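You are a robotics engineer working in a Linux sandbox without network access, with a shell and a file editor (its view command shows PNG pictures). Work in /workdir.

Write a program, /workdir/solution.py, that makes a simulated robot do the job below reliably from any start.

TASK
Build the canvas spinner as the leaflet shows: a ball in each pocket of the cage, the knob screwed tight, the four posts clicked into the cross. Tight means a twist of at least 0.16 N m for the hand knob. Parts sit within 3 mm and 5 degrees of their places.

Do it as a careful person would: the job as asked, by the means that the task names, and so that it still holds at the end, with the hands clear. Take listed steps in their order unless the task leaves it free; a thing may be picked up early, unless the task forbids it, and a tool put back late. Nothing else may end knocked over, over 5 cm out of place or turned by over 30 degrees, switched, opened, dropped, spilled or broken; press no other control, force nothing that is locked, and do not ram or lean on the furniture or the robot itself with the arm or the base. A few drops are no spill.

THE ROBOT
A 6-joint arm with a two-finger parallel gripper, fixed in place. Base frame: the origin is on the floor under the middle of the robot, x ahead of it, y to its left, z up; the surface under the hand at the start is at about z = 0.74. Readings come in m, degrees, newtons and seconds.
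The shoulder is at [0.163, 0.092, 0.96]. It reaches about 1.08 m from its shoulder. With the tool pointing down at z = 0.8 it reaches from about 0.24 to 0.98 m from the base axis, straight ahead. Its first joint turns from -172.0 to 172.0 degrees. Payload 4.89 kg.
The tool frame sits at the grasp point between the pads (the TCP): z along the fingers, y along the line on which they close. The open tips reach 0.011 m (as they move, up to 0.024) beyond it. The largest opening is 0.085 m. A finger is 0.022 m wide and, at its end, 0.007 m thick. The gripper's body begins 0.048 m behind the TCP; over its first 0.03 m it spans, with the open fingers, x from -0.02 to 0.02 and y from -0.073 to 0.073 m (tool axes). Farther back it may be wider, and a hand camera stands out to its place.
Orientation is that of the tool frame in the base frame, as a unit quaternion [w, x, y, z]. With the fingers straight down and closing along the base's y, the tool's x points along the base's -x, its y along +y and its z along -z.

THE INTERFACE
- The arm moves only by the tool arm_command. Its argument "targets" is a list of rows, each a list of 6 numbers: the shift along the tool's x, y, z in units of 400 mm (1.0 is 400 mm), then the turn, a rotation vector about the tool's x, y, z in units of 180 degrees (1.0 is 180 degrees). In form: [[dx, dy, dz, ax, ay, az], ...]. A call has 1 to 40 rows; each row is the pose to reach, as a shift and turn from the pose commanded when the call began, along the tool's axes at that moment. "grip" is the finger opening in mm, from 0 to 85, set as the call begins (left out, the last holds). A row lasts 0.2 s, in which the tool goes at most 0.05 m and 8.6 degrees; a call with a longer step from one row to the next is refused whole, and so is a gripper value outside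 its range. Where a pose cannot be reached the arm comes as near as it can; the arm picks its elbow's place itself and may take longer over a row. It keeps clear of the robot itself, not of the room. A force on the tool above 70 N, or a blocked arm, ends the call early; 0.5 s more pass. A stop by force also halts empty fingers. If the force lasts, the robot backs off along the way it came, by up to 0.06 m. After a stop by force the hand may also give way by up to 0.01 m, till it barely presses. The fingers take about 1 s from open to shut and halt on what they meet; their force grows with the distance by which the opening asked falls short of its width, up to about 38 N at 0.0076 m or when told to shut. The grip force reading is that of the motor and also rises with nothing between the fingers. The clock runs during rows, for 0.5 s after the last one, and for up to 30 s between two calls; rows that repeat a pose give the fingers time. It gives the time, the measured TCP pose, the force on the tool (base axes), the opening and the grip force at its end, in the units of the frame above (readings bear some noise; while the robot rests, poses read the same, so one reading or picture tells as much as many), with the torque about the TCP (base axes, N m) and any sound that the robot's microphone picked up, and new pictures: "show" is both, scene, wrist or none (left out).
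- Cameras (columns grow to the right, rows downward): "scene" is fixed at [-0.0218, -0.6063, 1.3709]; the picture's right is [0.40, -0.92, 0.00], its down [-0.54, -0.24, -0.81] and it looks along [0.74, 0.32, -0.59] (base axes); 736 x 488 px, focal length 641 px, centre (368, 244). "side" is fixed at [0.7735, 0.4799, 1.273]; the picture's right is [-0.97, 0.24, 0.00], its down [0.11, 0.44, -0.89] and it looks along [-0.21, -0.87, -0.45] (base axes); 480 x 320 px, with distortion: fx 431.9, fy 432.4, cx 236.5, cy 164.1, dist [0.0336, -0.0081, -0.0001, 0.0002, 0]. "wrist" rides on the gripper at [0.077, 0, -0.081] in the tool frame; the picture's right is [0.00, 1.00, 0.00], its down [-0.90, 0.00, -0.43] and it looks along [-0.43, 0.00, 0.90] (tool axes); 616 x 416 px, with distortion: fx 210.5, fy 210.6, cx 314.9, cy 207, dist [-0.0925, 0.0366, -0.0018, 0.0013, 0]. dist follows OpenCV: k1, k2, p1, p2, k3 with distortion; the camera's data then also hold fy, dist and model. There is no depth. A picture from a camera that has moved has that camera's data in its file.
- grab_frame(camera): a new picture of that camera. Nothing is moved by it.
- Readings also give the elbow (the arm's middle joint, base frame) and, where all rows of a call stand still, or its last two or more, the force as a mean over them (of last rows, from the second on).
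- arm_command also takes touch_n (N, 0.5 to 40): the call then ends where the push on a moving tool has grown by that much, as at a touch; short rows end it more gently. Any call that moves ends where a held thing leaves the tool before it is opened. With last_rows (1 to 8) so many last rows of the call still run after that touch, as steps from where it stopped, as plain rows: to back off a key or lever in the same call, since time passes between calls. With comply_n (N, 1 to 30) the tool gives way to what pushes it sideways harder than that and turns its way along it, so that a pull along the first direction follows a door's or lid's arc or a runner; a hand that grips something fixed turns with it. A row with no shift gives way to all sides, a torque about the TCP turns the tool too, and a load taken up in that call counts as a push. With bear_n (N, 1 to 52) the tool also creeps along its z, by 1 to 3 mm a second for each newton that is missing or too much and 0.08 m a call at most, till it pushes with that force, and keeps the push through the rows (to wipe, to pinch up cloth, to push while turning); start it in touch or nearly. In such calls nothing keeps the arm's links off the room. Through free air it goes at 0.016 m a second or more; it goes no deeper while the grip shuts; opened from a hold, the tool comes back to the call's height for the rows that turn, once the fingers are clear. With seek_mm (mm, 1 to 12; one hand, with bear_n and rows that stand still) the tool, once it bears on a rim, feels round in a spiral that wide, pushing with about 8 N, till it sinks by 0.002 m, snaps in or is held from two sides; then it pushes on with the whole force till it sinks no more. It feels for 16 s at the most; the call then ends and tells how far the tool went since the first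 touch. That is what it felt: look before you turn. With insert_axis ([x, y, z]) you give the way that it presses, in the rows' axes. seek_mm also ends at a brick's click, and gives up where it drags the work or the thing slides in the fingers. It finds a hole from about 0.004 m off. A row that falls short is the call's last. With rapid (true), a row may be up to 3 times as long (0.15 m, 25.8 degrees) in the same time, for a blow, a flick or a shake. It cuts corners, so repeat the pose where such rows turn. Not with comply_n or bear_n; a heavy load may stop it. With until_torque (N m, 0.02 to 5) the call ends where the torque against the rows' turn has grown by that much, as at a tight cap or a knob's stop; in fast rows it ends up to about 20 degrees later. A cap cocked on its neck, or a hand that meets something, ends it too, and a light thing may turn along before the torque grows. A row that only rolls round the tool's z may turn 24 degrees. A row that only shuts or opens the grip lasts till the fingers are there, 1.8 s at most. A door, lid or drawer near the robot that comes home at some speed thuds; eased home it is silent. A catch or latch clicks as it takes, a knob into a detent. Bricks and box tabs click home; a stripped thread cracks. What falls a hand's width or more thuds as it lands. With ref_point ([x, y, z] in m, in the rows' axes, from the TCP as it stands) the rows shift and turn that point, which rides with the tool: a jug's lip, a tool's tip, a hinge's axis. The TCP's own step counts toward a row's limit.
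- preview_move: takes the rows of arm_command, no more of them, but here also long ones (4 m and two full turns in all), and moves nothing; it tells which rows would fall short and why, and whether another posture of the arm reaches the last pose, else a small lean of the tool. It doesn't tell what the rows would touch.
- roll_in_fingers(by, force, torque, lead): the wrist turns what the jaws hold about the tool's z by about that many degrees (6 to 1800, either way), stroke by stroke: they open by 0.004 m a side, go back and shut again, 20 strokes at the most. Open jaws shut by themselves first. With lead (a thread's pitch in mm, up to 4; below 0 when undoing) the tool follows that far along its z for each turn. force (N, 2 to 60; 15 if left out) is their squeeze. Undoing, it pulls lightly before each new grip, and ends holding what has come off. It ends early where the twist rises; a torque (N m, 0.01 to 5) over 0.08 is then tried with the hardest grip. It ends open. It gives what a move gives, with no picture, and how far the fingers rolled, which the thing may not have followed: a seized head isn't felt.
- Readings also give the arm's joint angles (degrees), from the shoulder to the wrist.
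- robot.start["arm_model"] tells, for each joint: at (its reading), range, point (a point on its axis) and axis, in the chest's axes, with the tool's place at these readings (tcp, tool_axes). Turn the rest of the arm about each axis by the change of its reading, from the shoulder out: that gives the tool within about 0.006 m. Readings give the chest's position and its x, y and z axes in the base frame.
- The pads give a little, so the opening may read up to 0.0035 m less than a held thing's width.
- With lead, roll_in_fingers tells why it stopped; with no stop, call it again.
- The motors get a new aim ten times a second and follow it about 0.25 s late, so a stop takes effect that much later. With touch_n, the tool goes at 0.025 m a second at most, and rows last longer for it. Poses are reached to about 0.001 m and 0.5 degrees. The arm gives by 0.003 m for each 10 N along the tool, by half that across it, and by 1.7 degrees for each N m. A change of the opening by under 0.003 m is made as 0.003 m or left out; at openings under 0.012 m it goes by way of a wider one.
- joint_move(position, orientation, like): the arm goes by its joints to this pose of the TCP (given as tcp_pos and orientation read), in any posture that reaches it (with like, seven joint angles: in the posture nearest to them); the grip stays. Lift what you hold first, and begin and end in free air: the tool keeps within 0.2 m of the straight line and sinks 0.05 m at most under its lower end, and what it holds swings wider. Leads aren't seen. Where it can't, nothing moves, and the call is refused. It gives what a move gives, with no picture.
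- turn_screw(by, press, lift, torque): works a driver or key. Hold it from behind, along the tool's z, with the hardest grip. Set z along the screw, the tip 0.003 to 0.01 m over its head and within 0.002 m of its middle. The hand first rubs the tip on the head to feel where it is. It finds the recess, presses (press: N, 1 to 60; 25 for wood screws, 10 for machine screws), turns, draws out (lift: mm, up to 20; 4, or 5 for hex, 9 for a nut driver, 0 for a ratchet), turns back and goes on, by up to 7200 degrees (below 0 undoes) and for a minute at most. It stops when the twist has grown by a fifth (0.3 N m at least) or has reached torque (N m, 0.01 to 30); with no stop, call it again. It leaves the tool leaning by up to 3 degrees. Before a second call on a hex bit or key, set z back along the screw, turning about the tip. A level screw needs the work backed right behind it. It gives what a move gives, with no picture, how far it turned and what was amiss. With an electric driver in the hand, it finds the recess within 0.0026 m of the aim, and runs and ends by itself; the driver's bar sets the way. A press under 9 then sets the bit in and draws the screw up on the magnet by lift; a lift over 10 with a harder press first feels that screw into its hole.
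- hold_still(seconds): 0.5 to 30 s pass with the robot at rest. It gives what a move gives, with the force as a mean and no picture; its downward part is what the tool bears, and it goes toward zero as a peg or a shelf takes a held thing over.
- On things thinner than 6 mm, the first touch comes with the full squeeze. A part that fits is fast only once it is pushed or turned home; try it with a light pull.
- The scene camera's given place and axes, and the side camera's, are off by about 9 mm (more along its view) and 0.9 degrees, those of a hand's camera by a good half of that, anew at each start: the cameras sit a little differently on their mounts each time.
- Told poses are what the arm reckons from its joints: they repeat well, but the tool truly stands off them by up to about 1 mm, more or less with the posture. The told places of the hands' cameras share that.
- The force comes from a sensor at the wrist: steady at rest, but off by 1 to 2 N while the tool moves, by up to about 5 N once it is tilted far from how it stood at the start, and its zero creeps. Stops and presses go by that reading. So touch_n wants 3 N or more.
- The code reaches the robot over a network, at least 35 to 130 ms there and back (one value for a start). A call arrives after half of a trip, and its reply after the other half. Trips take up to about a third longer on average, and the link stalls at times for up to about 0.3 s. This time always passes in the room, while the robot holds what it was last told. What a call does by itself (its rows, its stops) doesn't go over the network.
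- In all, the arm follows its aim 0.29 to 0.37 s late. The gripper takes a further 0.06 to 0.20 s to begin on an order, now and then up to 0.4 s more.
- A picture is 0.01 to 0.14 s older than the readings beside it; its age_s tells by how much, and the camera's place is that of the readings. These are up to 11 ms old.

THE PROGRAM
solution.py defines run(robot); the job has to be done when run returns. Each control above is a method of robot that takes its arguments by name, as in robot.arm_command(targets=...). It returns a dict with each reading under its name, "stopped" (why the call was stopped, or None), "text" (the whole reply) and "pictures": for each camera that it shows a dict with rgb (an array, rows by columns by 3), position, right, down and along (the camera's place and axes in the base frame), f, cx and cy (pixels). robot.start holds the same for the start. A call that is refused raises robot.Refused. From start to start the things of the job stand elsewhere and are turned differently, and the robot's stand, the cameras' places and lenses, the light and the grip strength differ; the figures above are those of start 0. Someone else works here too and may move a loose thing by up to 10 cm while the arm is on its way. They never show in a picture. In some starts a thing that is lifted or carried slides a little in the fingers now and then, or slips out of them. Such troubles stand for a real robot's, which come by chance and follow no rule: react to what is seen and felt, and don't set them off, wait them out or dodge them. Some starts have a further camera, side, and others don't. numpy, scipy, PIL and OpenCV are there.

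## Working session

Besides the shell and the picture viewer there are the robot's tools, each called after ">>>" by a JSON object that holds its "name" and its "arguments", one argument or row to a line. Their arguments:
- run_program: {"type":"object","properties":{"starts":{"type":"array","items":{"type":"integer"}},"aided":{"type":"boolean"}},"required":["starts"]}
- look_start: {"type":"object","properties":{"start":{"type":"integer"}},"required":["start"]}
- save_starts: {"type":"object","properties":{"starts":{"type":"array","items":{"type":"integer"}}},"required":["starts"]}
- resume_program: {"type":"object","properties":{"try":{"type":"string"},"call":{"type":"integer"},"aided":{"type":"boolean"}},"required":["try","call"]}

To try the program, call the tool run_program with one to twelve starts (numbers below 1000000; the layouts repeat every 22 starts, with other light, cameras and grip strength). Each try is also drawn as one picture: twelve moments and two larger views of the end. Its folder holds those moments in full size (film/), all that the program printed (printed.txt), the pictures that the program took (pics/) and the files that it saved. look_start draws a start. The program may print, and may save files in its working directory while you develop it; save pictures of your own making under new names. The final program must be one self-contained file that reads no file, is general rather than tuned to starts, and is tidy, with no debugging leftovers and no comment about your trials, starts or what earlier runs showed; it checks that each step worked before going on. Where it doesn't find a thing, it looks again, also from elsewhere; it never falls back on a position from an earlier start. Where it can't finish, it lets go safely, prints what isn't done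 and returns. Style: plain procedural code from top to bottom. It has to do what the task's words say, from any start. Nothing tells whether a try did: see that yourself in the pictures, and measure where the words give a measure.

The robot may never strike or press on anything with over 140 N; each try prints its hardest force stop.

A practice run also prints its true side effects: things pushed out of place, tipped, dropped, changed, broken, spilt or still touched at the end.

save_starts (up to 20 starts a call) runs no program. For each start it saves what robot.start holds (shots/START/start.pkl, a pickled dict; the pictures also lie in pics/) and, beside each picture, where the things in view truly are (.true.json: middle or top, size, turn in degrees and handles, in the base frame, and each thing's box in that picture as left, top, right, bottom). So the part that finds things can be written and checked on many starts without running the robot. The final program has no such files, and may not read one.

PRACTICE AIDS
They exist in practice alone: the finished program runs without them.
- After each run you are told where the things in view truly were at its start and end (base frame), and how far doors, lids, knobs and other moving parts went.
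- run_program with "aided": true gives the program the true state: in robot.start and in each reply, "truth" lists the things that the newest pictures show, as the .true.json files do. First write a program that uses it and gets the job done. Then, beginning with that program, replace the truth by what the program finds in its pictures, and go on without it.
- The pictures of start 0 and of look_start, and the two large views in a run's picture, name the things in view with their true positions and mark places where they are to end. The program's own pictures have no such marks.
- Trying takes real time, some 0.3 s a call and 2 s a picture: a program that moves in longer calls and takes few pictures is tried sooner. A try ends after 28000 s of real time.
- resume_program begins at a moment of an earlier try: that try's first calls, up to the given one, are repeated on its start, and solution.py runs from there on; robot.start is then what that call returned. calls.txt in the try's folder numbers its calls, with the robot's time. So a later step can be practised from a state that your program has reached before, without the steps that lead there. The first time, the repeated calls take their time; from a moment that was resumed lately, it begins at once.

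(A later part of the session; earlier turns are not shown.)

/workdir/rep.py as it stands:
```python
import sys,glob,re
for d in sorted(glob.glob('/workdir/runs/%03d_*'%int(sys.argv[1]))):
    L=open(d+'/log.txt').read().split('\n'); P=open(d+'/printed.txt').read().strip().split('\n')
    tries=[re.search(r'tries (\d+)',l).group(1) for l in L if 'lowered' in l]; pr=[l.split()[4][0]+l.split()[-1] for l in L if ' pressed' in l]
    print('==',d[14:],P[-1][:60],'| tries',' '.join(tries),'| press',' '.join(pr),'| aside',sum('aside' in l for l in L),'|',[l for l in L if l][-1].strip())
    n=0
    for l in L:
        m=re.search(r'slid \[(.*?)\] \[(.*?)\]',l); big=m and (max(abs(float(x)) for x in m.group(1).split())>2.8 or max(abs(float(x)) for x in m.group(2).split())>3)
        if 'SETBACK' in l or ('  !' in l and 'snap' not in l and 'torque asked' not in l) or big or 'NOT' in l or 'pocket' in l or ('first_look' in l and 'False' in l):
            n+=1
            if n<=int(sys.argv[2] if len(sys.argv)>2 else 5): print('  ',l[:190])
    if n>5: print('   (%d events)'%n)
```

>>> {"name": "run_program", "arguments": {
  "starts": [220,229,230,231,232,233,234,235],
  "aided": true
}}

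```text
start 220: the program ran to its end; ended at 843 s after 311 calls; force stops 0; side effects: none; picture: runs/016_start220/film.png
truly, at the start (base frame, m): spinner foot middle [0.681, -0.345, 0.778], turned -113.0 degrees; ball cage middle [0.922, -0.317, 0.748], turned -129.0 degrees; spinner cross middle [0.765, -0.185, 0.752], turned -90.0 degrees; steel ball middle [0.407, -0.414, 0.749], turned -74.0 degrees; steel ball middle [0.629, -0.466, 0.749], turned -134.0 degrees; steel ball middle [0.705, -0.6, 0.749], turned 42.0 degrees; steel ball middle [0.579, -0.649, 0.749], turned 75.0 degrees; steel ball middle [0.805, -0.415, 0.749], turned -137.0 degrees; hand knob middle [0.726, -0.521, 0.747], turned 150.0 degrees; canvas post middle [0.552, -0.42, 0.749], turned 141.0 degrees; canvas post middle [0.473, -0.518, 0.749], turned 48.0 degrees; canvas post middle [0.485, -0.337, 0.749], turned 57.0 degrees; canvas post middle [0.566, -0.239, 0.749], turned -121.0 degrees; yellow t-shirt middle [0.357, -0.586, 0.762], its own corners (two of the hem, then the upper outer ends) [[0.376, -0.534, 0.743], [0.359, -0.593, 0.742], [0.29, -0.565, 0.741], [0.469, -0.636, 0.741]], the middle of its top edge [0.35, -0.643, 0.742], 22% lying open; parts board middle [0.546, -0.503, 0.746], turned -135.0 degrees
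truly, at the end (base frame, m): spinner foot middle [0.681, -0.345, 0.778], turned -113.0 degrees; ball cage middle [0.681, -0.345, 0.77], turned -132.0 degrees; spinner cross middle [0.682, -0.345, 0.793], turned -90.0 degrees; steel ball middle [0.711, -0.372, 0.771], turned -41.0 degrees; steel ball middle [0.716, -0.325, 0.771], turned -134.0 degrees; steel ball middle [0.672, -0.306, 0.771], turned 39.0 degrees; steel ball middle [0.64, -0.341, 0.771], turned 68.0 degrees; steel ball middle [0.665, -0.382, 0.771], turned -101.0 degrees; hand knob middle [0.681, -0.345, 0.813], turned 150.0 degrees; canvas post middle [0.682, -0.259, 0.808], turned 21.0 degrees; canvas post middle [0.682, -0.431, 0.808], turned -96.0 degrees; canvas post middle [0.768, -0.345, 0.808], turned -105.0 degrees; canvas post middle [0.596, -0.345, 0.808], turned -105.0 degrees; parts board middle [0.546, -0.503, 0.746], turned -135.0 degrees; spinner leaflet middle [0.897, -0.616, 0.873], turned -135.0 degrees; blue cloth middle [0.515, -0.711, 0.757], its own corners [[0.54, -0.722, 0.741], [0.493, -0.828, 0.763], [0.559, -0.695, 0.767], [0.554, -0.596, 0.742]], 31% lying open
truly, parts that move: top sink unit drawer slides from 0 (shut) to 475 (open) mm: 0 at the start, 0 to 0 on the way, 0 at the end
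The spinner is built.

start 229: the program ran to its end; ended at 945 s after 335 calls; force stops 0; side effects: none; picture: runs/016_start229/film.png
truly, at the start (base frame, m): spinner foot middle [0.555, 0.496, 0.778], turned -2.0 degrees; ball cage middle [0.348, 0.641, 0.748], turned 2.0 degrees; spinner cross middle [0.34, 0.422, 0.752], turned 45.0 degrees; steel ball middle [0.508, 0.671, 0.749], turned 124.0 degrees; steel ball middle [0.664, 0.666, 0.749], turned 124.0 degrees; steel ball middle [0.598, 0.417, 0.749], turned 38.0 degrees; steel ball middle [0.804, 0.318, 0.749], turned -153.0 degrees; steel ball middle [0.464, 0.612, 0.749], turned -109.0 degrees; hand knob middle [0.528, 0.378, 0.747], turned 14.0 degrees; canvas post middle [0.718, 0.31, 0.749], turned -105.0 degrees; canvas post middle [0.753, 0.663, 0.749], turned 142.0 degrees; canvas post middle [0.61, 0.339, 0.749], turned 78.0 degrees; canvas post middle [0.565, 0.665, 0.749], turned -2.0 degrees; parts board middle [0.72, 0.492, 0.746], turned 0.0 degrees
truly, at the end (base frame, m): spinner foot middle [0.555, 0.496, 0.778], turned -2.0 degrees; ball cage middle [0.554, 0.496, 0.77], turned -3.0 degrees; spinner cross middle [0.555, 0.497, 0.793], turned -30.0 degrees; steel ball middle [0.576, 0.462, 0.771], turned 112.0 degrees; steel ball middle [0.556, 0.536, 0.771], turned 91.0 degrees; steel ball middle [0.53, 0.465, 0.771], turned -28.0 degrees; steel ball middle [0.591, 0.506, 0.771], turned 173.0 degrees; hand knob middle [0.555, 0.496, 0.813], turned 23.0 degrees; canvas post middle [0.598, 0.571, 0.808], turned -39.0 degrees; canvas post middle [0.629, 0.453, 0.808], turned -38.0 degrees; canvas post middle [0.512, 0.423, 0.808], turned -21.0 degrees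; canvas post middle [0.481, 0.54, 0.808], turned 128.0 degrees; parts board middle [0.72, 0.492, 0.746], turned 0.0 degrees; spinner leaflet middle [0.529, 0.819, 0.873], turned 0.0 degrees; yellow t-shirt middle [0.912, 0.417, 0.762], its own corners (two of the hem, then the upper outer ends) [[0.861, 0.394, 0.743], [0.916, 0.423, 0.742], [0.944, 0.355, 0.741], [0.868, 0.532, 0.741]], the middle of its top edge [0.957, 0.452, 0.742], 22% lying open; blue cloth middle [0.889, 0.617, 0.757], its own corners [[0.879, 0.643, 0.741], [0.987, 0.684, 0.763], [0.846, 0.637, 0.767], [0.78, 0.563, 0.742]], 31% lying open
Setback: the cross has moved
The spinner is built.

start 230: the program ran to its end; ended at 867 s after 321 calls; force stops 0; side effects: none; picture: runs/016_start230/film.png
truly, at the start (base frame, m): spinner foot middle [0.062, 0.617, 0.778], turned 45.0 degrees; ball cage middle [-0.175, 0.599, 0.748], turned 44.0 degrees; spinner cross middle [-0.023, 0.433, 0.752], turned 90.0 degrees; steel ball middle [0.079, 0.771, 0.749], turned 45.0 degrees; steel ball middle [0.026, 0.873, 0.749], turned -143.0 degrees; steel ball middle [0.017, 0.721, 0.749], turned 136.0 degrees; steel ball middle [0.03, 0.788, 0.749], turned -137.0 degrees; steel ball middle [0.083, 0.841, 0.749], turned 47.0 degrees; hand knob middle [0.265, 0.556, 0.747], turned -10.0 degrees; canvas post middle [0.187, 0.502, 0.749], turned -17.0 degrees; canvas post middle [0.114, 0.925, 0.749], turned -3.0 degrees; canvas post middle [0.223, 0.622, 0.749], turned -177.0 degrees; canvas post middle [0.145, 0.528, 0.749], turned 109.0 degrees; date stamp middle [-0.375, 0.403, 0.948], turned 45.0 degrees; label card middle [-0.283, 0.24, 0.911], turned 45.0 degrees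; spinner leaflet middle [-0.181, 0.86, 0.873], turned 45.0 degrees
truly, at the end (base frame, m): spinner foot middle [0.062, 0.617, 0.778], turned 45.0 degrees; ball cage middle [0.062, 0.616, 0.77], turned 27.0 degrees; spinner cross middle [0.062, 0.616, 0.793], turned -179.0 degrees; steel ball middle [0.09, 0.645, 0.771], turned 45.0 degrees; steel ball middle [0.043, 0.652, 0.771], turned -160.0 degrees; steel ball middle [0.099, 0.599, 0.771], turned 95.0 degrees; steel ball middle [0.023, 0.61, 0.771], turned -143.0 degrees; steel ball middle [0.056, 0.576, 0.771], turned -7.0 degrees; hand knob middle [0.062, 0.617, 0.813], turned -6.0 degrees; canvas post middle [0.148, 0.618, 0.808], turned 16.0 degrees; canvas post middle [0.06, 0.702, 0.808], turned 39.0 degrees; canvas post middle [0.063, 0.53, 0.808], turned 10.0 degrees; canvas post middle [-0.024, 0.615, 0.808], turned 161.0 degrees; parts board middle [0.197, 0.751, 0.746], turned 45.0 degrees; spinner leaflet middle [-0.181, 0.86, 0.873], turned 45.0 degrees; yellow t-shirt middle [0.385, 0.833, 0.762], its own corners (two of the hem, then the upper outer ends) [[0.366, 0.781, 0.743], [0.384, 0.84, 0.742], [0.452, 0.813, 0.741], [0.273, 0.884, 0.741]], the middle of its top edge [0.393, 0.89, 0.742], 22% lying open
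truly, parts that move: top sink unit drawer slides from 0 (shut) to 475 (open) mm: 0 at the start, 0 to 0 on the way, 0 at the end
The spinner is built.

start 231: the program ran to its end; ended at 874 s after 323 calls; force stops 0; side effects: none; picture: runs/016_start231/film.png
truly, at the start (base frame, m): spinner foot middle [0.125, 0.675, 0.778], turned 52.0 degrees; ball cage middle [-0.132, 0.657, 0.748], turned -142.0 degrees; spinner cross middle [0.048, 0.503, 0.752], turned 90.0 degrees; steel ball middle [0.421, 0.704, 0.749], turned 41.0 degrees; steel ball middle [0.178, 0.884, 0.762], turned -109.0 degrees; steel ball middle [0.196, 0.784, 0.749], turned -50.0 degrees; steel ball middle [0.427, 0.77, 0.749], turned -92.0 degrees; steel ball middle [0.384, 0.796, 0.749], turned 154.0 degrees; hand knob middle [0.347, 0.687, 0.747], turned 57.0 degrees; canvas post middle [0.303, 0.667, 0.749], turned 40.0 degrees; canvas post middle [0.248, 0.57, 0.749], turned -26.0 degrees; canvas post middle [0.005, 0.727, 0.749], turned 80.0 degrees; canvas post middle [0.067, 0.899, 0.749], turned -114.0 degrees
truly, at the end (base frame, m): spinner foot middle [0.125, 0.675, 0.778], turned 52.0 degrees; ball cage middle [0.125, 0.676, 0.77], turned -161.0 degrees; spinner cross middle [0.125, 0.675, 0.793], turned 105.0 degrees; steel ball middle [0.093, 0.699, 0.771], turned 20.0 degrees; steel ball middle [0.139, 0.638, 0.771], turned -150.0 degrees; steel ball middle [0.166, 0.677, 0.771], turned -65.0 degrees; steel ball middle [0.137, 0.715, 0.771], turned -125.0 degrees; steel ball middle [0.093, 0.651, 0.771], turned 146.0 degrees; hand knob middle [0.125, 0.675, 0.813], turned 56.0 degrees; canvas post middle [0.209, 0.697, 0.808],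 turned 22.0 degrees; canvas post middle [0.147, 0.592, 0.808], turned 8.0 degrees; canvas post middle [0.104, 0.759, 0.808], turned 7.0 degrees; canvas post middle [0.042, 0.654, 0.808], turned 134.0 degrees; parts board middle [0.267, 0.822, 0.746], turned 45.0 degrees; spinner leaflet middle [-0.11, 0.93, 0.873], turned 45.0 degrees; yellow t-shirt middle [0.456, 0.904, 0.762], its own corners (two of the hem, then the upper outer ends) [[0.437, 0.852, 0.743], [0.455, 0.911, 0.742], [0.523, 0.883, 0.741], [0.344, 0.955, 0.741]], the middle of its top edge [0.463, 0.961, 0.742], 22% lying open
truly, parts that move: top sink unit drawer slides from 0 (shut) to 475 (open) mm: 0 at the start, 0 to 0 on the way, 0 at the end
The spinner is built.

start 232: the program ran to its end; ended at 843 s after 309 calls; force stops 0; side effects: none; picture: runs/016_start232/film.png
truly, at the start (base frame, m): spinner foot middle [0.005, 0.668, 0.778], turned 39.0 degrees; ball cage middle [-0.217, 0.536, 0.748], turned 46.0 degrees; spinner cross middle [-0.058, 0.397, 0.752], turned 90.0 degrees; steel ball middle [0.109, 0.734, 0.76], turned -94.0 degrees; steel ball middle [0.112, 0.611, 0.749], turned 10.0 degrees; steel ball middle [0.143, 0.768, 0.761], turned -63.0 degrees; steel ball middle [0.157, 0.527, 0.749], turned -14.0 degrees; steel ball middle [0.048, 0.841, 0.749], turned -68.0 degrees; hand knob middle [0.084, 0.542, 0.747], turned 26.0 degrees; canvas post middle [0.278, 0.589, 0.749], turned -20.0 degrees; canvas post middle [0.087, 0.834, 0.749], turned 140.0 degrees; canvas post middle [0.155, 0.46, 0.749], turned 16.0 degrees; canvas post middle [0.227, 0.543, 0.749], turned -7.0 degrees; date stamp middle [-0.41, 0.368, 0.948], turned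 45.0 degrees; label card middle [-0.318, 0.205, 0.911], turned 45.0 degrees; spinner leaflet middle [-0.211, 0.798, 0.873], turned 45.0 degrees
truly, at the end (base frame, m): spinner foot middle [0.005, 0.668, 0.778], turned 39.0 degrees; ball cage middle [0.004, 0.668, 0.77], turned 27.0 degrees; spinner cross middle [0.004, 0.668, 0.793], turned 59.0 degrees; steel ball middle [-0.035, 0.662, 0.771], turned -99.0 degrees; steel ball middle [0.033, 0.696, 0.771], turned -21.0 degrees; steel ball middle [-0.002, 0.628, 0.771], turned -102.0 degrees; steel ball middle [0.04, 0.649, 0.771], turned -40.0 degrees; steel ball middle [-0.014, 0.704, 0.771], turned -101.0 degrees; hand knob middle [0.005, 0.668, 0.813], turned 26.0 degrees; canvas post middle [-0.069, 0.713, 0.808], turned -151.0 degrees; canvas post middle [0.078, 0.623, 0.808], turned 22.0 degrees; canvas post middle [-0.041, 0.594, 0.808], turned 173.0 degrees; canvas post middle [0.049, 0.741, 0.808], turned 14.0 degrees; parts board middle [0.161, 0.715, 0.746], turned 45.0 degrees; spinner leaflet middle [-0.211, 0.798, 0.873], turned 45.0 degrees; blue cloth middle [0.192, 0.924, 0.757], its own corners [[0.167, 0.934, 0.741], [0.213, 1.04, 0.763], [0.147, 0.908, 0.767], [0.153, 0.808, 0.742]], 31% lying open
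Setback: the cross has moved
The spinner is built.

start 233: the program ran to its end; ended at 890 s after 324 calls; force stops 0; side effects: none; picture: runs/016_start233/film.png
truly, at the start (base frame, m): spinner foot middle [0.032, 0.644, 0.778], turned 139.0 degrees; ball cage middle [-0.236, 0.612, 0.748], turned 49.0 degrees; spinner cross middle [-0.092, 0.421, 0.752], turned 27.0 degrees; steel ball middle [0.157, 0.584, 0.749], turned -102.0 degrees; steel ball middle [0.215, 0.597, 0.749], turned 4.0 degrees; steel ball middle [-0.207, 0.708, 0.749], turned 84.0 degrees; steel ball middle [0.221, 0.716, 0.762], turned -144.0 degrees; steel ball middle [0.179, 0.745, 0.762], turned 87.0 degrees; hand knob middle [-0.086, 0.842, 0.747], turned 33.0 degrees; canvas post middle [0.133, 0.521, 0.749], turned -119.0 degrees; canvas post middle [0.269, 0.653, 0.749], turned 32.0 degrees; canvas post middle [-0.04, 0.79, 0.749], turned -120.0 degrees; canvas post middle [0.019, 0.882, 0.749], turned -4.0 degrees
truly, at the end (base frame, m): spinner foot middle [0.032, 0.644, 0.778], turned 139.0 degrees; ball cage middle [0.032, 0.645, 0.77], turned 27.0 degrees; spinner cross middle [0.032, 0.644, 0.793], turned 29.0 degrees; steel ball middle [0.026, 0.605, 0.771], turned -142.0 degrees; steel ball middle [0.061, 0.673, 0.771], turned -28.0 degrees; steel ball middle [0.013, 0.682, 0.771], turned 49.0 degrees; steel ball middle [0.068, 0.628, 0.771], turned -171.0 degrees; steel ball middle [-0.007, 0.639, 0.771], turned 95.0 degrees; hand knob middle [0.032, 0.644, 0.813], turned 34.0 degrees; canvas post middle [0.073, 0.569, 0.808], turned 23.0 degrees; canvas post middle [0.107, 0.685, 0.808], turned 13.0 degrees; canvas post middle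 [-0.01, 0.719, 0.808], turned 20.0 degrees; canvas post middle [-0.044, 0.602, 0.808], turned 158.0 degrees; parts board middle [0.126, 0.751, 0.746], turned 45.0 degrees; yellow t-shirt middle [0.315, 0.833, 0.762], its own corners (two of the hem, then the upper outer ends) [[0.295, 0.781, 0.743], [0.313, 0.84, 0.742], [0.381, 0.813, 0.741], [0.202, 0.884, 0.741]], the middle of its top edge [0.322, 0.89, 0.742], 22% lying open; blue cloth middle [0.157, 0.959, 0.757], its own corners [[0.132, 0.97, 0.741], [0.178, 1.075, 0.763], [0.112, 0.943, 0.767], [0.118, 0.844, 0.742]], 31% lying open
The spinner is built.

start 234: the program ran to its end; ended at 844 s after 311 calls; force stops 0; side effects: none; picture: runs/016_start234/film.png
truly, at the start (base frame, m): spinner foot middle [0.015, 0.591, 0.778], turned 39.0 degrees; ball cage middle [-0.224, 0.556, 0.748], turned 115.0 degrees; spinner cross middle [-0.058, 0.397, 0.752], turned 90.0 degrees; steel ball middle [0.252, 0.534, 0.749], turned 138.0 degrees; steel ball middle [0.29, 0.57, 0.749], turned -33.0 degrees; steel ball middle [0.153, 0.547, 0.749], turned -88.0 degrees; steel ball middle [0.138, 0.621, 0.749], turned 132.0 degrees; steel ball middle [-0.059, 0.758, 0.749], turned -16.0 degrees; hand knob middle [0.214, 0.628, 0.76], turned -42.0 degrees; canvas post middle [0.075, 0.697, 0.749], turned 150.0 degrees; canvas post middle [0.151, 0.457, 0.749], turned -112.0 degrees; canvas post middle [0.344, 0.664, 0.749], turned -133.0 degrees; canvas post middle [0.104, 0.512, 0.749], turned -82.0 degrees; date stamp middle [-0.41, 0.368, 0.948], turned 45.0 degrees; label card middle [-0.318, 0.205, 0.911], turned 45.0 degrees; top sink unit drawer middle [-0.441, 0.232, 0.788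], slid to 0.0 (shut 0.0, open 0.475)
truly, at the end (base frame, m): spinner foot middle [0.015, 0.591, 0.778], turned 39.0 degrees; ball cage middle [0.014, 0.591, 0.77], turned 96.0 degrees; spinner cross middle [0.015, 0.591, 0.793], turned -91.0 degrees; steel ball middle [-0.025, 0.588, 0.771], turned 173.0 degrees; steel ball middle [0.049, 0.572, 0.771], turned -49.0 degrees; steel ball middle [0.045, 0.619, 0.771], turned -123.0 degrees; steel ball middle [-0.002, 0.628, 0.771], turned 65.0 degrees; steel ball middle [0.005, 0.551, 0.771], turned -59.0 degrees; hand knob middle [0.015, 0.591, 0.813], turned -37.0 degrees; canvas post middle [-0.071, 0.592, 0.808], turned 156.0 degrees; canvas post middle [0.016, 0.677, 0.808], turned 20.0 degrees; canvas post middle [0.014, 0.505, 0.808], turned 0.0 degrees; canvas post middle [0.101, 0.59, 0.808], turned 14.0 degrees; parts board middle [0.161, 0.716, 0.746], turned 45.0 degrees; spinner leaflet middle [-0.216, 0.824, 0.873], turned 45.0 degrees; blue cloth middle [0.192, 0.924, 0.757], its own corners [[0.167, 0.934, 0.741], [0.214, 1.04, 0.763], [0.148, 0.907, 0.767], [0.153, 0.808, 0.742]], 31% lying open
truly, parts that move: top sink unit drawer slides from 0 (shut) to 475 (open) mm: 0 at the start, 0 to 0 on the way, 0 at the end
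The spinner is built.

start 235: the program ran to its end; ended at 913 s after 321 calls; force stops 0; side effects: none; picture: runs/016_start235/film.png
truly, at the start (base frame, m): spinner foot middle [0.523, 0.375, 0.778], turned 2.0 degrees; ball cage middle [0.35, 0.549, 0.748], turned 79.0 degrees; spinner cross middle [0.34, 0.322, 0.752], turned 45.0 degrees; steel ball middle [0.657, 0.476, 0.749], turned 89.0 degrees; steel ball middle [0.67, 0.214, 0.749], turned -103.0 degrees; steel ball middle [0.54, 0.498, 0.749], turned -131.0 degrees; steel ball middle [0.53, 0.579, 0.749], turned 41.0 degrees; steel ball middle [0.468, 0.587, 0.749], turned 147.0 degrees; hand knob middle [0.66, 0.433, 0.747], turned 63.0 degrees; canvas post middle [0.749, 0.594, 0.749], turned 146.0 degrees; canvas post middle [0.805, 0.241, 0.749], turned -59.0 degrees; canvas post middle [0.561, 0.265, 0.749], turned -164.0 degrees; canvas post middle [0.635, 0.546, 0.749], turned -74.0 degrees; parts board middle [0.72, 0.392, 0.746], turned 0.0 degrees
truly, at the end (base frame, m): spinner foot middle [0.523, 0.375, 0.778], turned 2.0 degrees; ball cage middle [0.522, 0.375, 0.77], turned 54.0 degrees; spinner cross middle [0.523, 0.374, 0.793], turned 60.0 degrees; steel ball middle [0.56, 0.374, 0.771], turned 90.0 degrees; steel ball middle [0.49, 0.352, 0.771], turned -142.0 degrees; steel ball middle [0.491, 0.398, 0.771], turned -136.0 degrees; steel ball middle [0.534, 0.337, 0.771], turned 29.0 degrees; steel ball middle [0.535, 0.414, 0.771], turned 115.0 degrees; hand knob middle [0.523, 0.375, 0.813], turned 67.0 degrees; canvas post middle [0.448, 0.418, 0.808], turned 80.0 degrees; canvas post middle [0.566, 0.449, 0.808], turned -27.0 degrees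; canvas post middle [0.597, 0.331, 0.808], turned -24.0 degrees; canvas post middle [0.479, 0.3, 0.808], turned -45.0 degrees; parts board middle [0.72, 0.392, 0.746], turned 0.0 degrees; spinner leaflet middle [0.578, 0.734, 0.873], turned 0.0 degrees; yellow t-shirt middle [0.912, 0.317, 0.762], its own corners (two of the hem, then the upper outer ends) [[0.861, 0.293, 0.743], [0.916, 0.323, 0.742], [0.944, 0.255, 0.741], [0.868, 0.432, 0.741]], the middle of its top edge [0.957, 0.352, 0.742], 22% lying open
The spinner is built.
```

```bash
cd /workdir; python rep.py 16
```

```text
== 016_start220 The spinner is built. | tries 1 1 1 1 1 1 1 1 1 1 1 1 | press T7 T4 T5 T7 | aside 2 | 311  842.5 1590 END cpu 34 views 73
     41   89.4  121  held v19 cage m0.83/82 e[-1.1 -0.8 -0.3] t0 slid [-0.3  0.   0.1] [ 0.1 -0.4 -3.8]
     68  146.4  209   pocket False ball m0.34/40 e[-72.4 -15.6   0.9] t0
     68  146.4  209   pocket False ball m0.27/40 e[-50.4 -54.4   0.9] t0
     85  183.6  260   pocket False ball m0.46/40 e[-22.4  42.6   0.9] t1
    119  261.1  368   pocket False ball m0.27/40 e[-30.4 -34.8   0.9] t3
== 016_start229 The spinner is built. | tries 1 1 1 1 1 1 2 1 1 1 1 1 | press T6 T6 T4 T5 | aside 3 | 335  944.9 1704 END cpu 45 views 80
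    100  235.2  338   pocket False ball m0.29/40 e[15.4 42.2  0.8] t0
    117  275.6  392   pocket False ball m0.32/40 e[14.5 41.8  0.8] t0
    139  331.3  468 SETBACK in pick_up the cross has moved view 42 [0.3409, 0.4214, 0.7789] 0.0461
== 016_start230 The spinner is built. | tries 1 1 1 1 1 1 1 1 1 1 1 1 | press T6 T8 T5 T4 | aside 3 | 321  866.8 1650 END cpu 35 views 74
    100  222.7  328   pocket False ball m0.32/40 e[-9.  44.4  1. ] t2
    117  260.6  380   pocket False ball m0.25/40 e[ 33.2 -30.8   1. ] t1
== 016_start231 The spinner is built. | tries 1 1 1 1 1 1 1 1 2 1 1 1 | press T8 T5 T5 T6 | aside 3 | 323  873.8 1677 END cpu 34 views 74
    100  224.6  331   pocket False ball m0.29/40 e[-28.6  33.8   1.2] t2
== 016_start232 The spinner is built. | tries 1 1 1 1 1 1 1 1 1 1 1 1 | press T6 T4 T4 T4 | aside 1 | 309  842.7 1587 END cpu 43 views 76
    100  222.1  329   pocket False ball m0.27/40 e[46.  -7.9  1.1] t0
    117  258.5  380   pocket False ball m0.34/40 e[-9.3 44.6  1.1] t2
    139  308.1  449 SETBACK in pick_up the cross has moved view 42 [-0.0579, 0.3973, 0.7791] 0.0465
== 016_start233 The spinner is built. | tries 1 1 1 1 1 1 1 1 1 1 1 1 | press T9 T5 T5 T6 | aside 3 | 324  890.0 1686 END cpu 37 views 74
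    117  267.3  373   pocket False ball m0.39/40 e[-9.1 42.8  1.4] t0
== 016_start234 The spinner is built. | tries 4 1 1 1 1 1 1 1 1 1 1 1 | press T3 T5 T7 T4 | aside 2 | 311  844.2 1565 END cpu 32 views 72
== 016_start235 The spinner is built. | tries 1 1 1 1 1 1 1 1 1 1 1 1 | press T4 T5 T8 T7 | aside 3 | 321  912.6 1747 END cpu 45 views 74
    117  274.4  392   pocket False ball m0.28/40 e[23.5 37.2  1. ] t0
```

```bash
cd /workdir && ls && wc -l src/* && cat src/10_head.py src/20_arm.py
```

```text
__pycache__
ba1.npy
ba1.py
build.sh
core.py
dbg.py
dev.py
m8.npy
mk.sh
mont.py
pics
rep.py
runs
shots
solution.py
src
start0
t1.py
t2.py
t3.py
tr.py
tr2.py
v
vis.py
x1.py
x2.py
x3.py
x4.py
x5.py
xlib.py
xx.py
  118 src/10_head.py
  169 src/20_arm.py
  283 src/30_see.py
   69 src/40_find.py
  119 src/45_relief.py
  149 src/50_small.py
  231 src/60_plan.py
  207 src/70_track.py
  287 src/80_steps.py
   41 src/90_main.py
 1673 total
"""Builds the canvas spinner: cage, five balls, cross, knob and four posts, in the leaflet's order.

Lengths are in metres and angles in radians unless a name says otherwise. A pose is a pair
(position, rotation matrix). A part is a dict with its kind and the pose of its own frame, whose
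z is the part's axis.
"""
import functools
import itertools

import cv2
import numpy as np
from scipy import ndimage
from scipy.spatial import cKDTree
from scipy.spatial.transform import Rotation

MM = 0.001
DEG = np.pi / 180
UP = np.array([0.0, 0.0, 1.0])
TABLE = 0.74

# Sizes of the parts. Profiles run from the bottom to the top as (radius, height).
BALL_RADIUS = 9.5 * MM
BOARD = np.array([90, 250, 13]) * MM
PLATFORM_TOP, STUD_TOP = 22 * MM, 76.7 * MM
CAGE_PLATE, POCKET_CIRCLE = 6 * MM, 40 * MM
ARM_TOP, HOLE_CIRCLE = 14 * MM, 86 * MM
PEG, POST_TOP, POST_RADIUS = 9 * MM, 45 * MM, 9 * MM
PROFILES = {
    'foot': np.array([(0, 0), (74.6, 0), (75, 10.5), (58, 20), (0, 20)]) * MM,
    'knob': np.array([(0, -7), (14.7, -7), (14.7, 4), (11.5, 7), (0, 7)]) * MM,
    'post': np.array([(0, 0), (2.8, 0), (3.8, 1), (3.8, 9), (8.85, 9), (8.85, 31), (2.7, 45), (0, 45)]) * MM,
}
PLATFORM_RADIUS = 55.2 * MM
SEAT_HEIGHTS = {'cage': 22 * MM, 'cross': 41 * MM, 'knob': 80.3 * MM}
NEEDED = {'cage': 1, 'ball': 5, 'cross': 1, 'knob': 1, 'post': 4}
SOLIDS = dict(
    PROFILES,
    foot=np.array([(75, 0), (75, 10.5), (58, 20), (55, 22), (6, 22), (6, 76.7), (0, 76.7)]) * MM,
    cage=np.array([(55, 0), (55, 6), (13, 6), (13, 17), (0, 17)]) * MM,
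    cross=np.array([(52, 0), (52, 6), (16, 6), (16, 24), (0, 24)]) * MM,
    ball=BALL_RADIUS * np.array([(np.sin(a), -np.cos(a)) for a in np.linspace(0, np.pi, 13)]))


class Setback(Exception):
    """A step did not go as planned; the robot has to look round and try again."""


# ---------------------------------------------------------------- geometry

def unit(v):
    v = np.asarray(v, float)
    return v / np.maximum(np.linalg.norm(v, axis=-1, keepdims=True), 1e-12)


def turn(rotation_vector):
    return Rotation.from_rotvec(rotation_vector).as_matrix()


def turn_vector(matrix):
    return Rotation.from_matrix(matrix).as_rotvec()


def heading(azimuth):
    azimuth = np.asarray(azimuth, float)
    return np.stack([np.cos(azimuth), np.sin(azimuth), np.zeros_like(azimuth)], -1)


def azimuth_of(v):
    return np.arctan2(v[..., 1], v[..., 0])


def wrap(angle, period=2 * np.pi):
    return (angle + period / 2) % period - period / 2


def angle_between(a, b):
    return np.arccos(np.clip(unit(a) @ unit(b), -1, 1))


def swing(a, b):
    """The shortest rotation vector that takes direction a to direction b."""
    return unit(np.cross(a, b)) * angle_between(a, b)


def flat_gap(a, b):
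    return np.linalg.norm((np.asarray(a) - b)[..., :2], axis=-1)


def at_height(p, z):
    return np.array([p[0], p[1], z])


def circle(radius, count):
    return radius * heading(np.arange(count) * 2 * np.pi / count)


def upright(azimuth):
    """The tool pointing down, its camera toward the azimuth."""
    x = heading(azimuth)
    return np.column_stack([x, np.cross(-UP, x), -UP])


def make_part(kind, p, R=None):
    return {'kind': kind, 'p': np.array(p, float), 'R': np.eye(3) if R is None else R, 'home': False}


def points_of(part, local):
    return np.asarray(local) @ part['R'].T + part['p']



def the(bot, kind):
    return next(part for part in bot['parts'] if part['kind'] == kind)


def at_home(bot, kind):
    """The parts of a kind that are built in."""
    return [part for part in bot['parts'] if part['kind'] == kind and part['home']]

# ---------------------------------------------------------------- the arm

def arm_sizes(start):
    """Link lengths of the arm, from its model."""
    model = start['arm_model']
    base, shoulder, _, elbow, wrist1, wrist2, _ = np.array(model['point'])
    side = np.array(model['axis'][1])
    tcp = np.array(model['tcp'])
    wrist = wrist2 + np.array(model['axis'][5]) * ((tcp - wrist2) @ model['axis'][5])
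    return {'shoulder': base + start['chest position'],
            'offset': (tcp - base) @ side,
            'upper': np.linalg.norm(np.cross(elbow - shoulder, side)),
            'fore': np.linalg.norm(np.cross(wrist1 - elbow, side)),
            'wrist': np.linalg.norm(np.cross(wrist - wrist1, side)),
            'hand': np.linalg.norm(tcp - wrist)}


def posture(arm, p, R):
    """Where the arm's joints lie for a tool pose, and how near they are to their ends."""
    z = R[:, 2]
    wrist = p - arm['hand'] * z
    out = wrist - arm['shoulder']
    first = azimuth_of(out) - np.arcsin(min(1.0, arm['offset'] / np.hypot(*out[:2])))
    side = heading(first + np.pi / 2)
    link = unit(np.cross(z, side))
    knuckle = wrist - arm['wrist'] * link
    fore_end = knuckle - arm['offset'] * side
    span = np.linalg.norm(fore_end - arm['shoulder'])
    along = (fore_end - arm['shoulder']) / span
    ahead = (span ** 2 + arm['upper'] ** 2 - arm['fore'] ** 2) / (2 * span)
    rise = np.sqrt(max(0.0, arm['upper'] ** 2 - ahead ** 2))
    return {'joints': [wrist, knuckle, fore_end,
                       arm['shoulder'] + ahead * along + rise * np.cross(along, side)],
            'spare': arm['upper'] + arm['fore'] - span, 'span': span, 'along': along,
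            'bend': angle_between(z, side),
            'roll': np.arctan2(np.cross(-link, R[:, 0]) @ z, -link @ R[:, 0])}


def reachable(arm, p, R, spare=12 * MM):
    joints = posture(arm, p, R)
    return (joints['spare'] > spare and joints['span'] > 0.26 and abs(joints['roll']) < 165 * DEG
            and abs(joints['bend'] - np.pi / 2) < 62 * DEG)


def rolled(arm, p, roll):
    """The tool pointing down at a place, with the last joint at the given angle."""
    return upright(posture(arm, p, upright(0))['roll'] - roll)


def finger_reach(opening):
    """How far the finger tips stand beyond the TCP."""
    return np.sqrt((57.15 * MM) ** 2 - (opening / 2 - 6.3 * MM) ** 2) - 33 * MM


def tool_pose(reply):
    w, x, y, z = reply['orientation']
    return np.array(reply['tcp_pos'], float), Rotation.from_quat([x, y, z, w]).as_matrix()


def hold_of(part, p, R):
    """A part's pose in the frame of the tool. A ball counts as upright when the tool is."""
    return R.T @ (part['p'] - p), upright(0).T if part['kind'] == 'ball' else R.T @ part['R']


def carried(hold, p, R):
    return {'p': p + R @ hold[0], 'R': R @ hold[1]}


def tool_for(hold, goal):
    """The tool's pose that brings a held part to the goal."""
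    R = goal['R'] @ hold[1].T
    return goal['p'] - R @ hold[0], R


def note_reply(bot, reply, aim=None):
    """Keeps the reply and follows the commanded pose; aim is that pose where it is known."""
    bot['reply'] = reply
    bot['sounds'].append(str(reply.get('heard') or ''))
    p, R = tool_pose(reply)
    if aim is not None and not reply['stopped']:
        slack = turn_vector(R @ aim[1].T)
        if np.linalg.norm(p - aim[0]) < 1.5 * MM and np.linalg.norm(slack) < 0.6 * DEG:
            p, R = aim[0] + 0.2 * (p - aim[0]), turn(0.2 * slack) @ aim[1]
    bot['p'], bot['R'] = p, R
    if bot['held']:
        bot['held'].update(carried(bot['hold'], *tool_pose(reply)))
    return reply


def command(bot, poses, **options):
    p0, R0 = bot['p'], bot['R']
    rows = [np.r_[R0.T @ (p - p0) / 0.4, turn_vector(R0.T @ R) / np.pi].tolist() for p, R in poses]
    return note_reply(bot, bot['robot'].arm_command(targets=rows, **options), poses[-1])


def line(bot, p, R=None, step=0.03, rest=1, **options):
    """One straight move of the tool."""
    p0, R0 = bot['p'], bot['R']
    twist = np.zeros(3) if R is None else turn_vector(R @ R0.T)
    count = int(max(1, np.ceil(np.linalg.norm(p - p0) / step), np.ceil(np.linalg.norm(twist) / (7 * DEG))))
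    count = min(count, 40 - rest)
    shares = [k / count for k in range(1, count + 1)] + [1.0] * rest
    return command(bot, [(p0 + s * (p - p0), turn(s * twist) @ R0) for s in shares], **options)


def feel(bot, p, force=4.0, step=1.5 * MM):
    """Moves straight toward p until something is touched. Tells whether it was."""
    p0, R0 = bot['p'], bot['R']
    reply = line(bot, p, step=step, rest=0, touch_n=force)
    if 'as was asked' not in (reply['stopped'] or ''):
        return bool(reply['stopped'])
    way = unit(p - p0)
    bot['p'], bot['R'] = p0 + way * ((bot['p'] - p0) @ way), R0
    return True


def set_grip(bot, opening):
    """Moves the fingers alone, and gives the opening that they come to."""
    aim = bot['p'], bot['R']
    command(bot, [aim], grip=round(opening / MM, 1))
    return bot['reply']['opening']


def turning_path(arm, start, goal, count):
    """Orientations between two poses, the way round that the last joint allows."""
    (p0, R0), (p1, R1) = start, goal
    lean0, lean1 = swing(-UP, R0[:, 2]), swing(-UP, R1[:, 2])
    az0, az1 = azimuth_of(turn(-lean0) @ R0[:, 0]), azimuth_of(turn(-lean1) @ R1[:, 0])
    wanted = posture(arm, p1, R1)['roll'] - posture(arm, p0, R0)['roll']
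    wanted -= wrap(azimuth_of(p1 - arm['shoulder']) - azimuth_of(p0 - arm['shoulder']))
    change = wrap(az1 - az0 + wanted) - wanted
    return [turn(lean0 + s * (lean1 - lean0)) @ upright(az0 + s * change)
            for s in np.linspace(0, 1, count)]


def route(arm, start, goal, height):
    """Poses that rise, cross at the given height and come down, drawn in where the arm is too short."""
    corners = [start[0], goal[0]]
    turns = turning_path(arm, start, goal, 60)
    poses = [(p, start[1]) for p in np.linspace(start[0], at_height(start[0], max(height, start[0][2])), 20)]
    poses += zip(np.linspace(*[at_height(c, max(height, c[2])) for c in corners], 60), turns)
    poses += [(p, goal[1]) for p in np.linspace(at_height(goal[0], max(height, goal[0][2])), goal[0], 20)]
    least = min(12 * MM, posture(arm, *start)['spare'], posture(arm, *goal)['spare'])
    drawn = []
    for p, R in poses:
        joints = posture(arm, p, R)
        drawn.append((p - max(0.0, least - joints['spare']) * unit(joints['along'] * [1, 1, 0]), R))
    return drawn


def follow(bot, poses, step=0.04, **options):
    """Runs through closely spaced poses in even rows. Tells whether it came to the end."""
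    moves = [max(np.linalg.norm(b[0] - a[0]) / step, np.linalg.norm(turn_vector(b[1] @ a[1].T)) / (7.5 * DEG))
             for a, b in zip(poses, poses[1:])]
    clock = np.r_[0, np.cumsum(moves)] + 1e-9 * np.arange(len(poses))
    rows = []
    for share in np.interp(np.linspace(0, clock[-1], int(clock[-1]) + 2)[1:], clock, np.arange(len(poses))):
        k = min(int(share), len(poses) - 2)
        (pa, Ra), (pb, Rb) = poses[k], poses[k + 1]
        rows.append((pa + (share - k) * (pb - pa), turn((share - k) * turn_vector(Rb @ Ra.T)) @ Ra))
    rows.append(rows[-1])
    while rows:
        turned = [np.linalg.norm(turn_vector(R @ bot['R'].T)) > 160 * DEG for _, R in rows[:40]]
        count = turned.index(True) if True in turned else len(turned)
        batch, rows = rows[:count], rows[count:]
        if command(bot, batch, **options)['stopped']:
            return False
    return True
```

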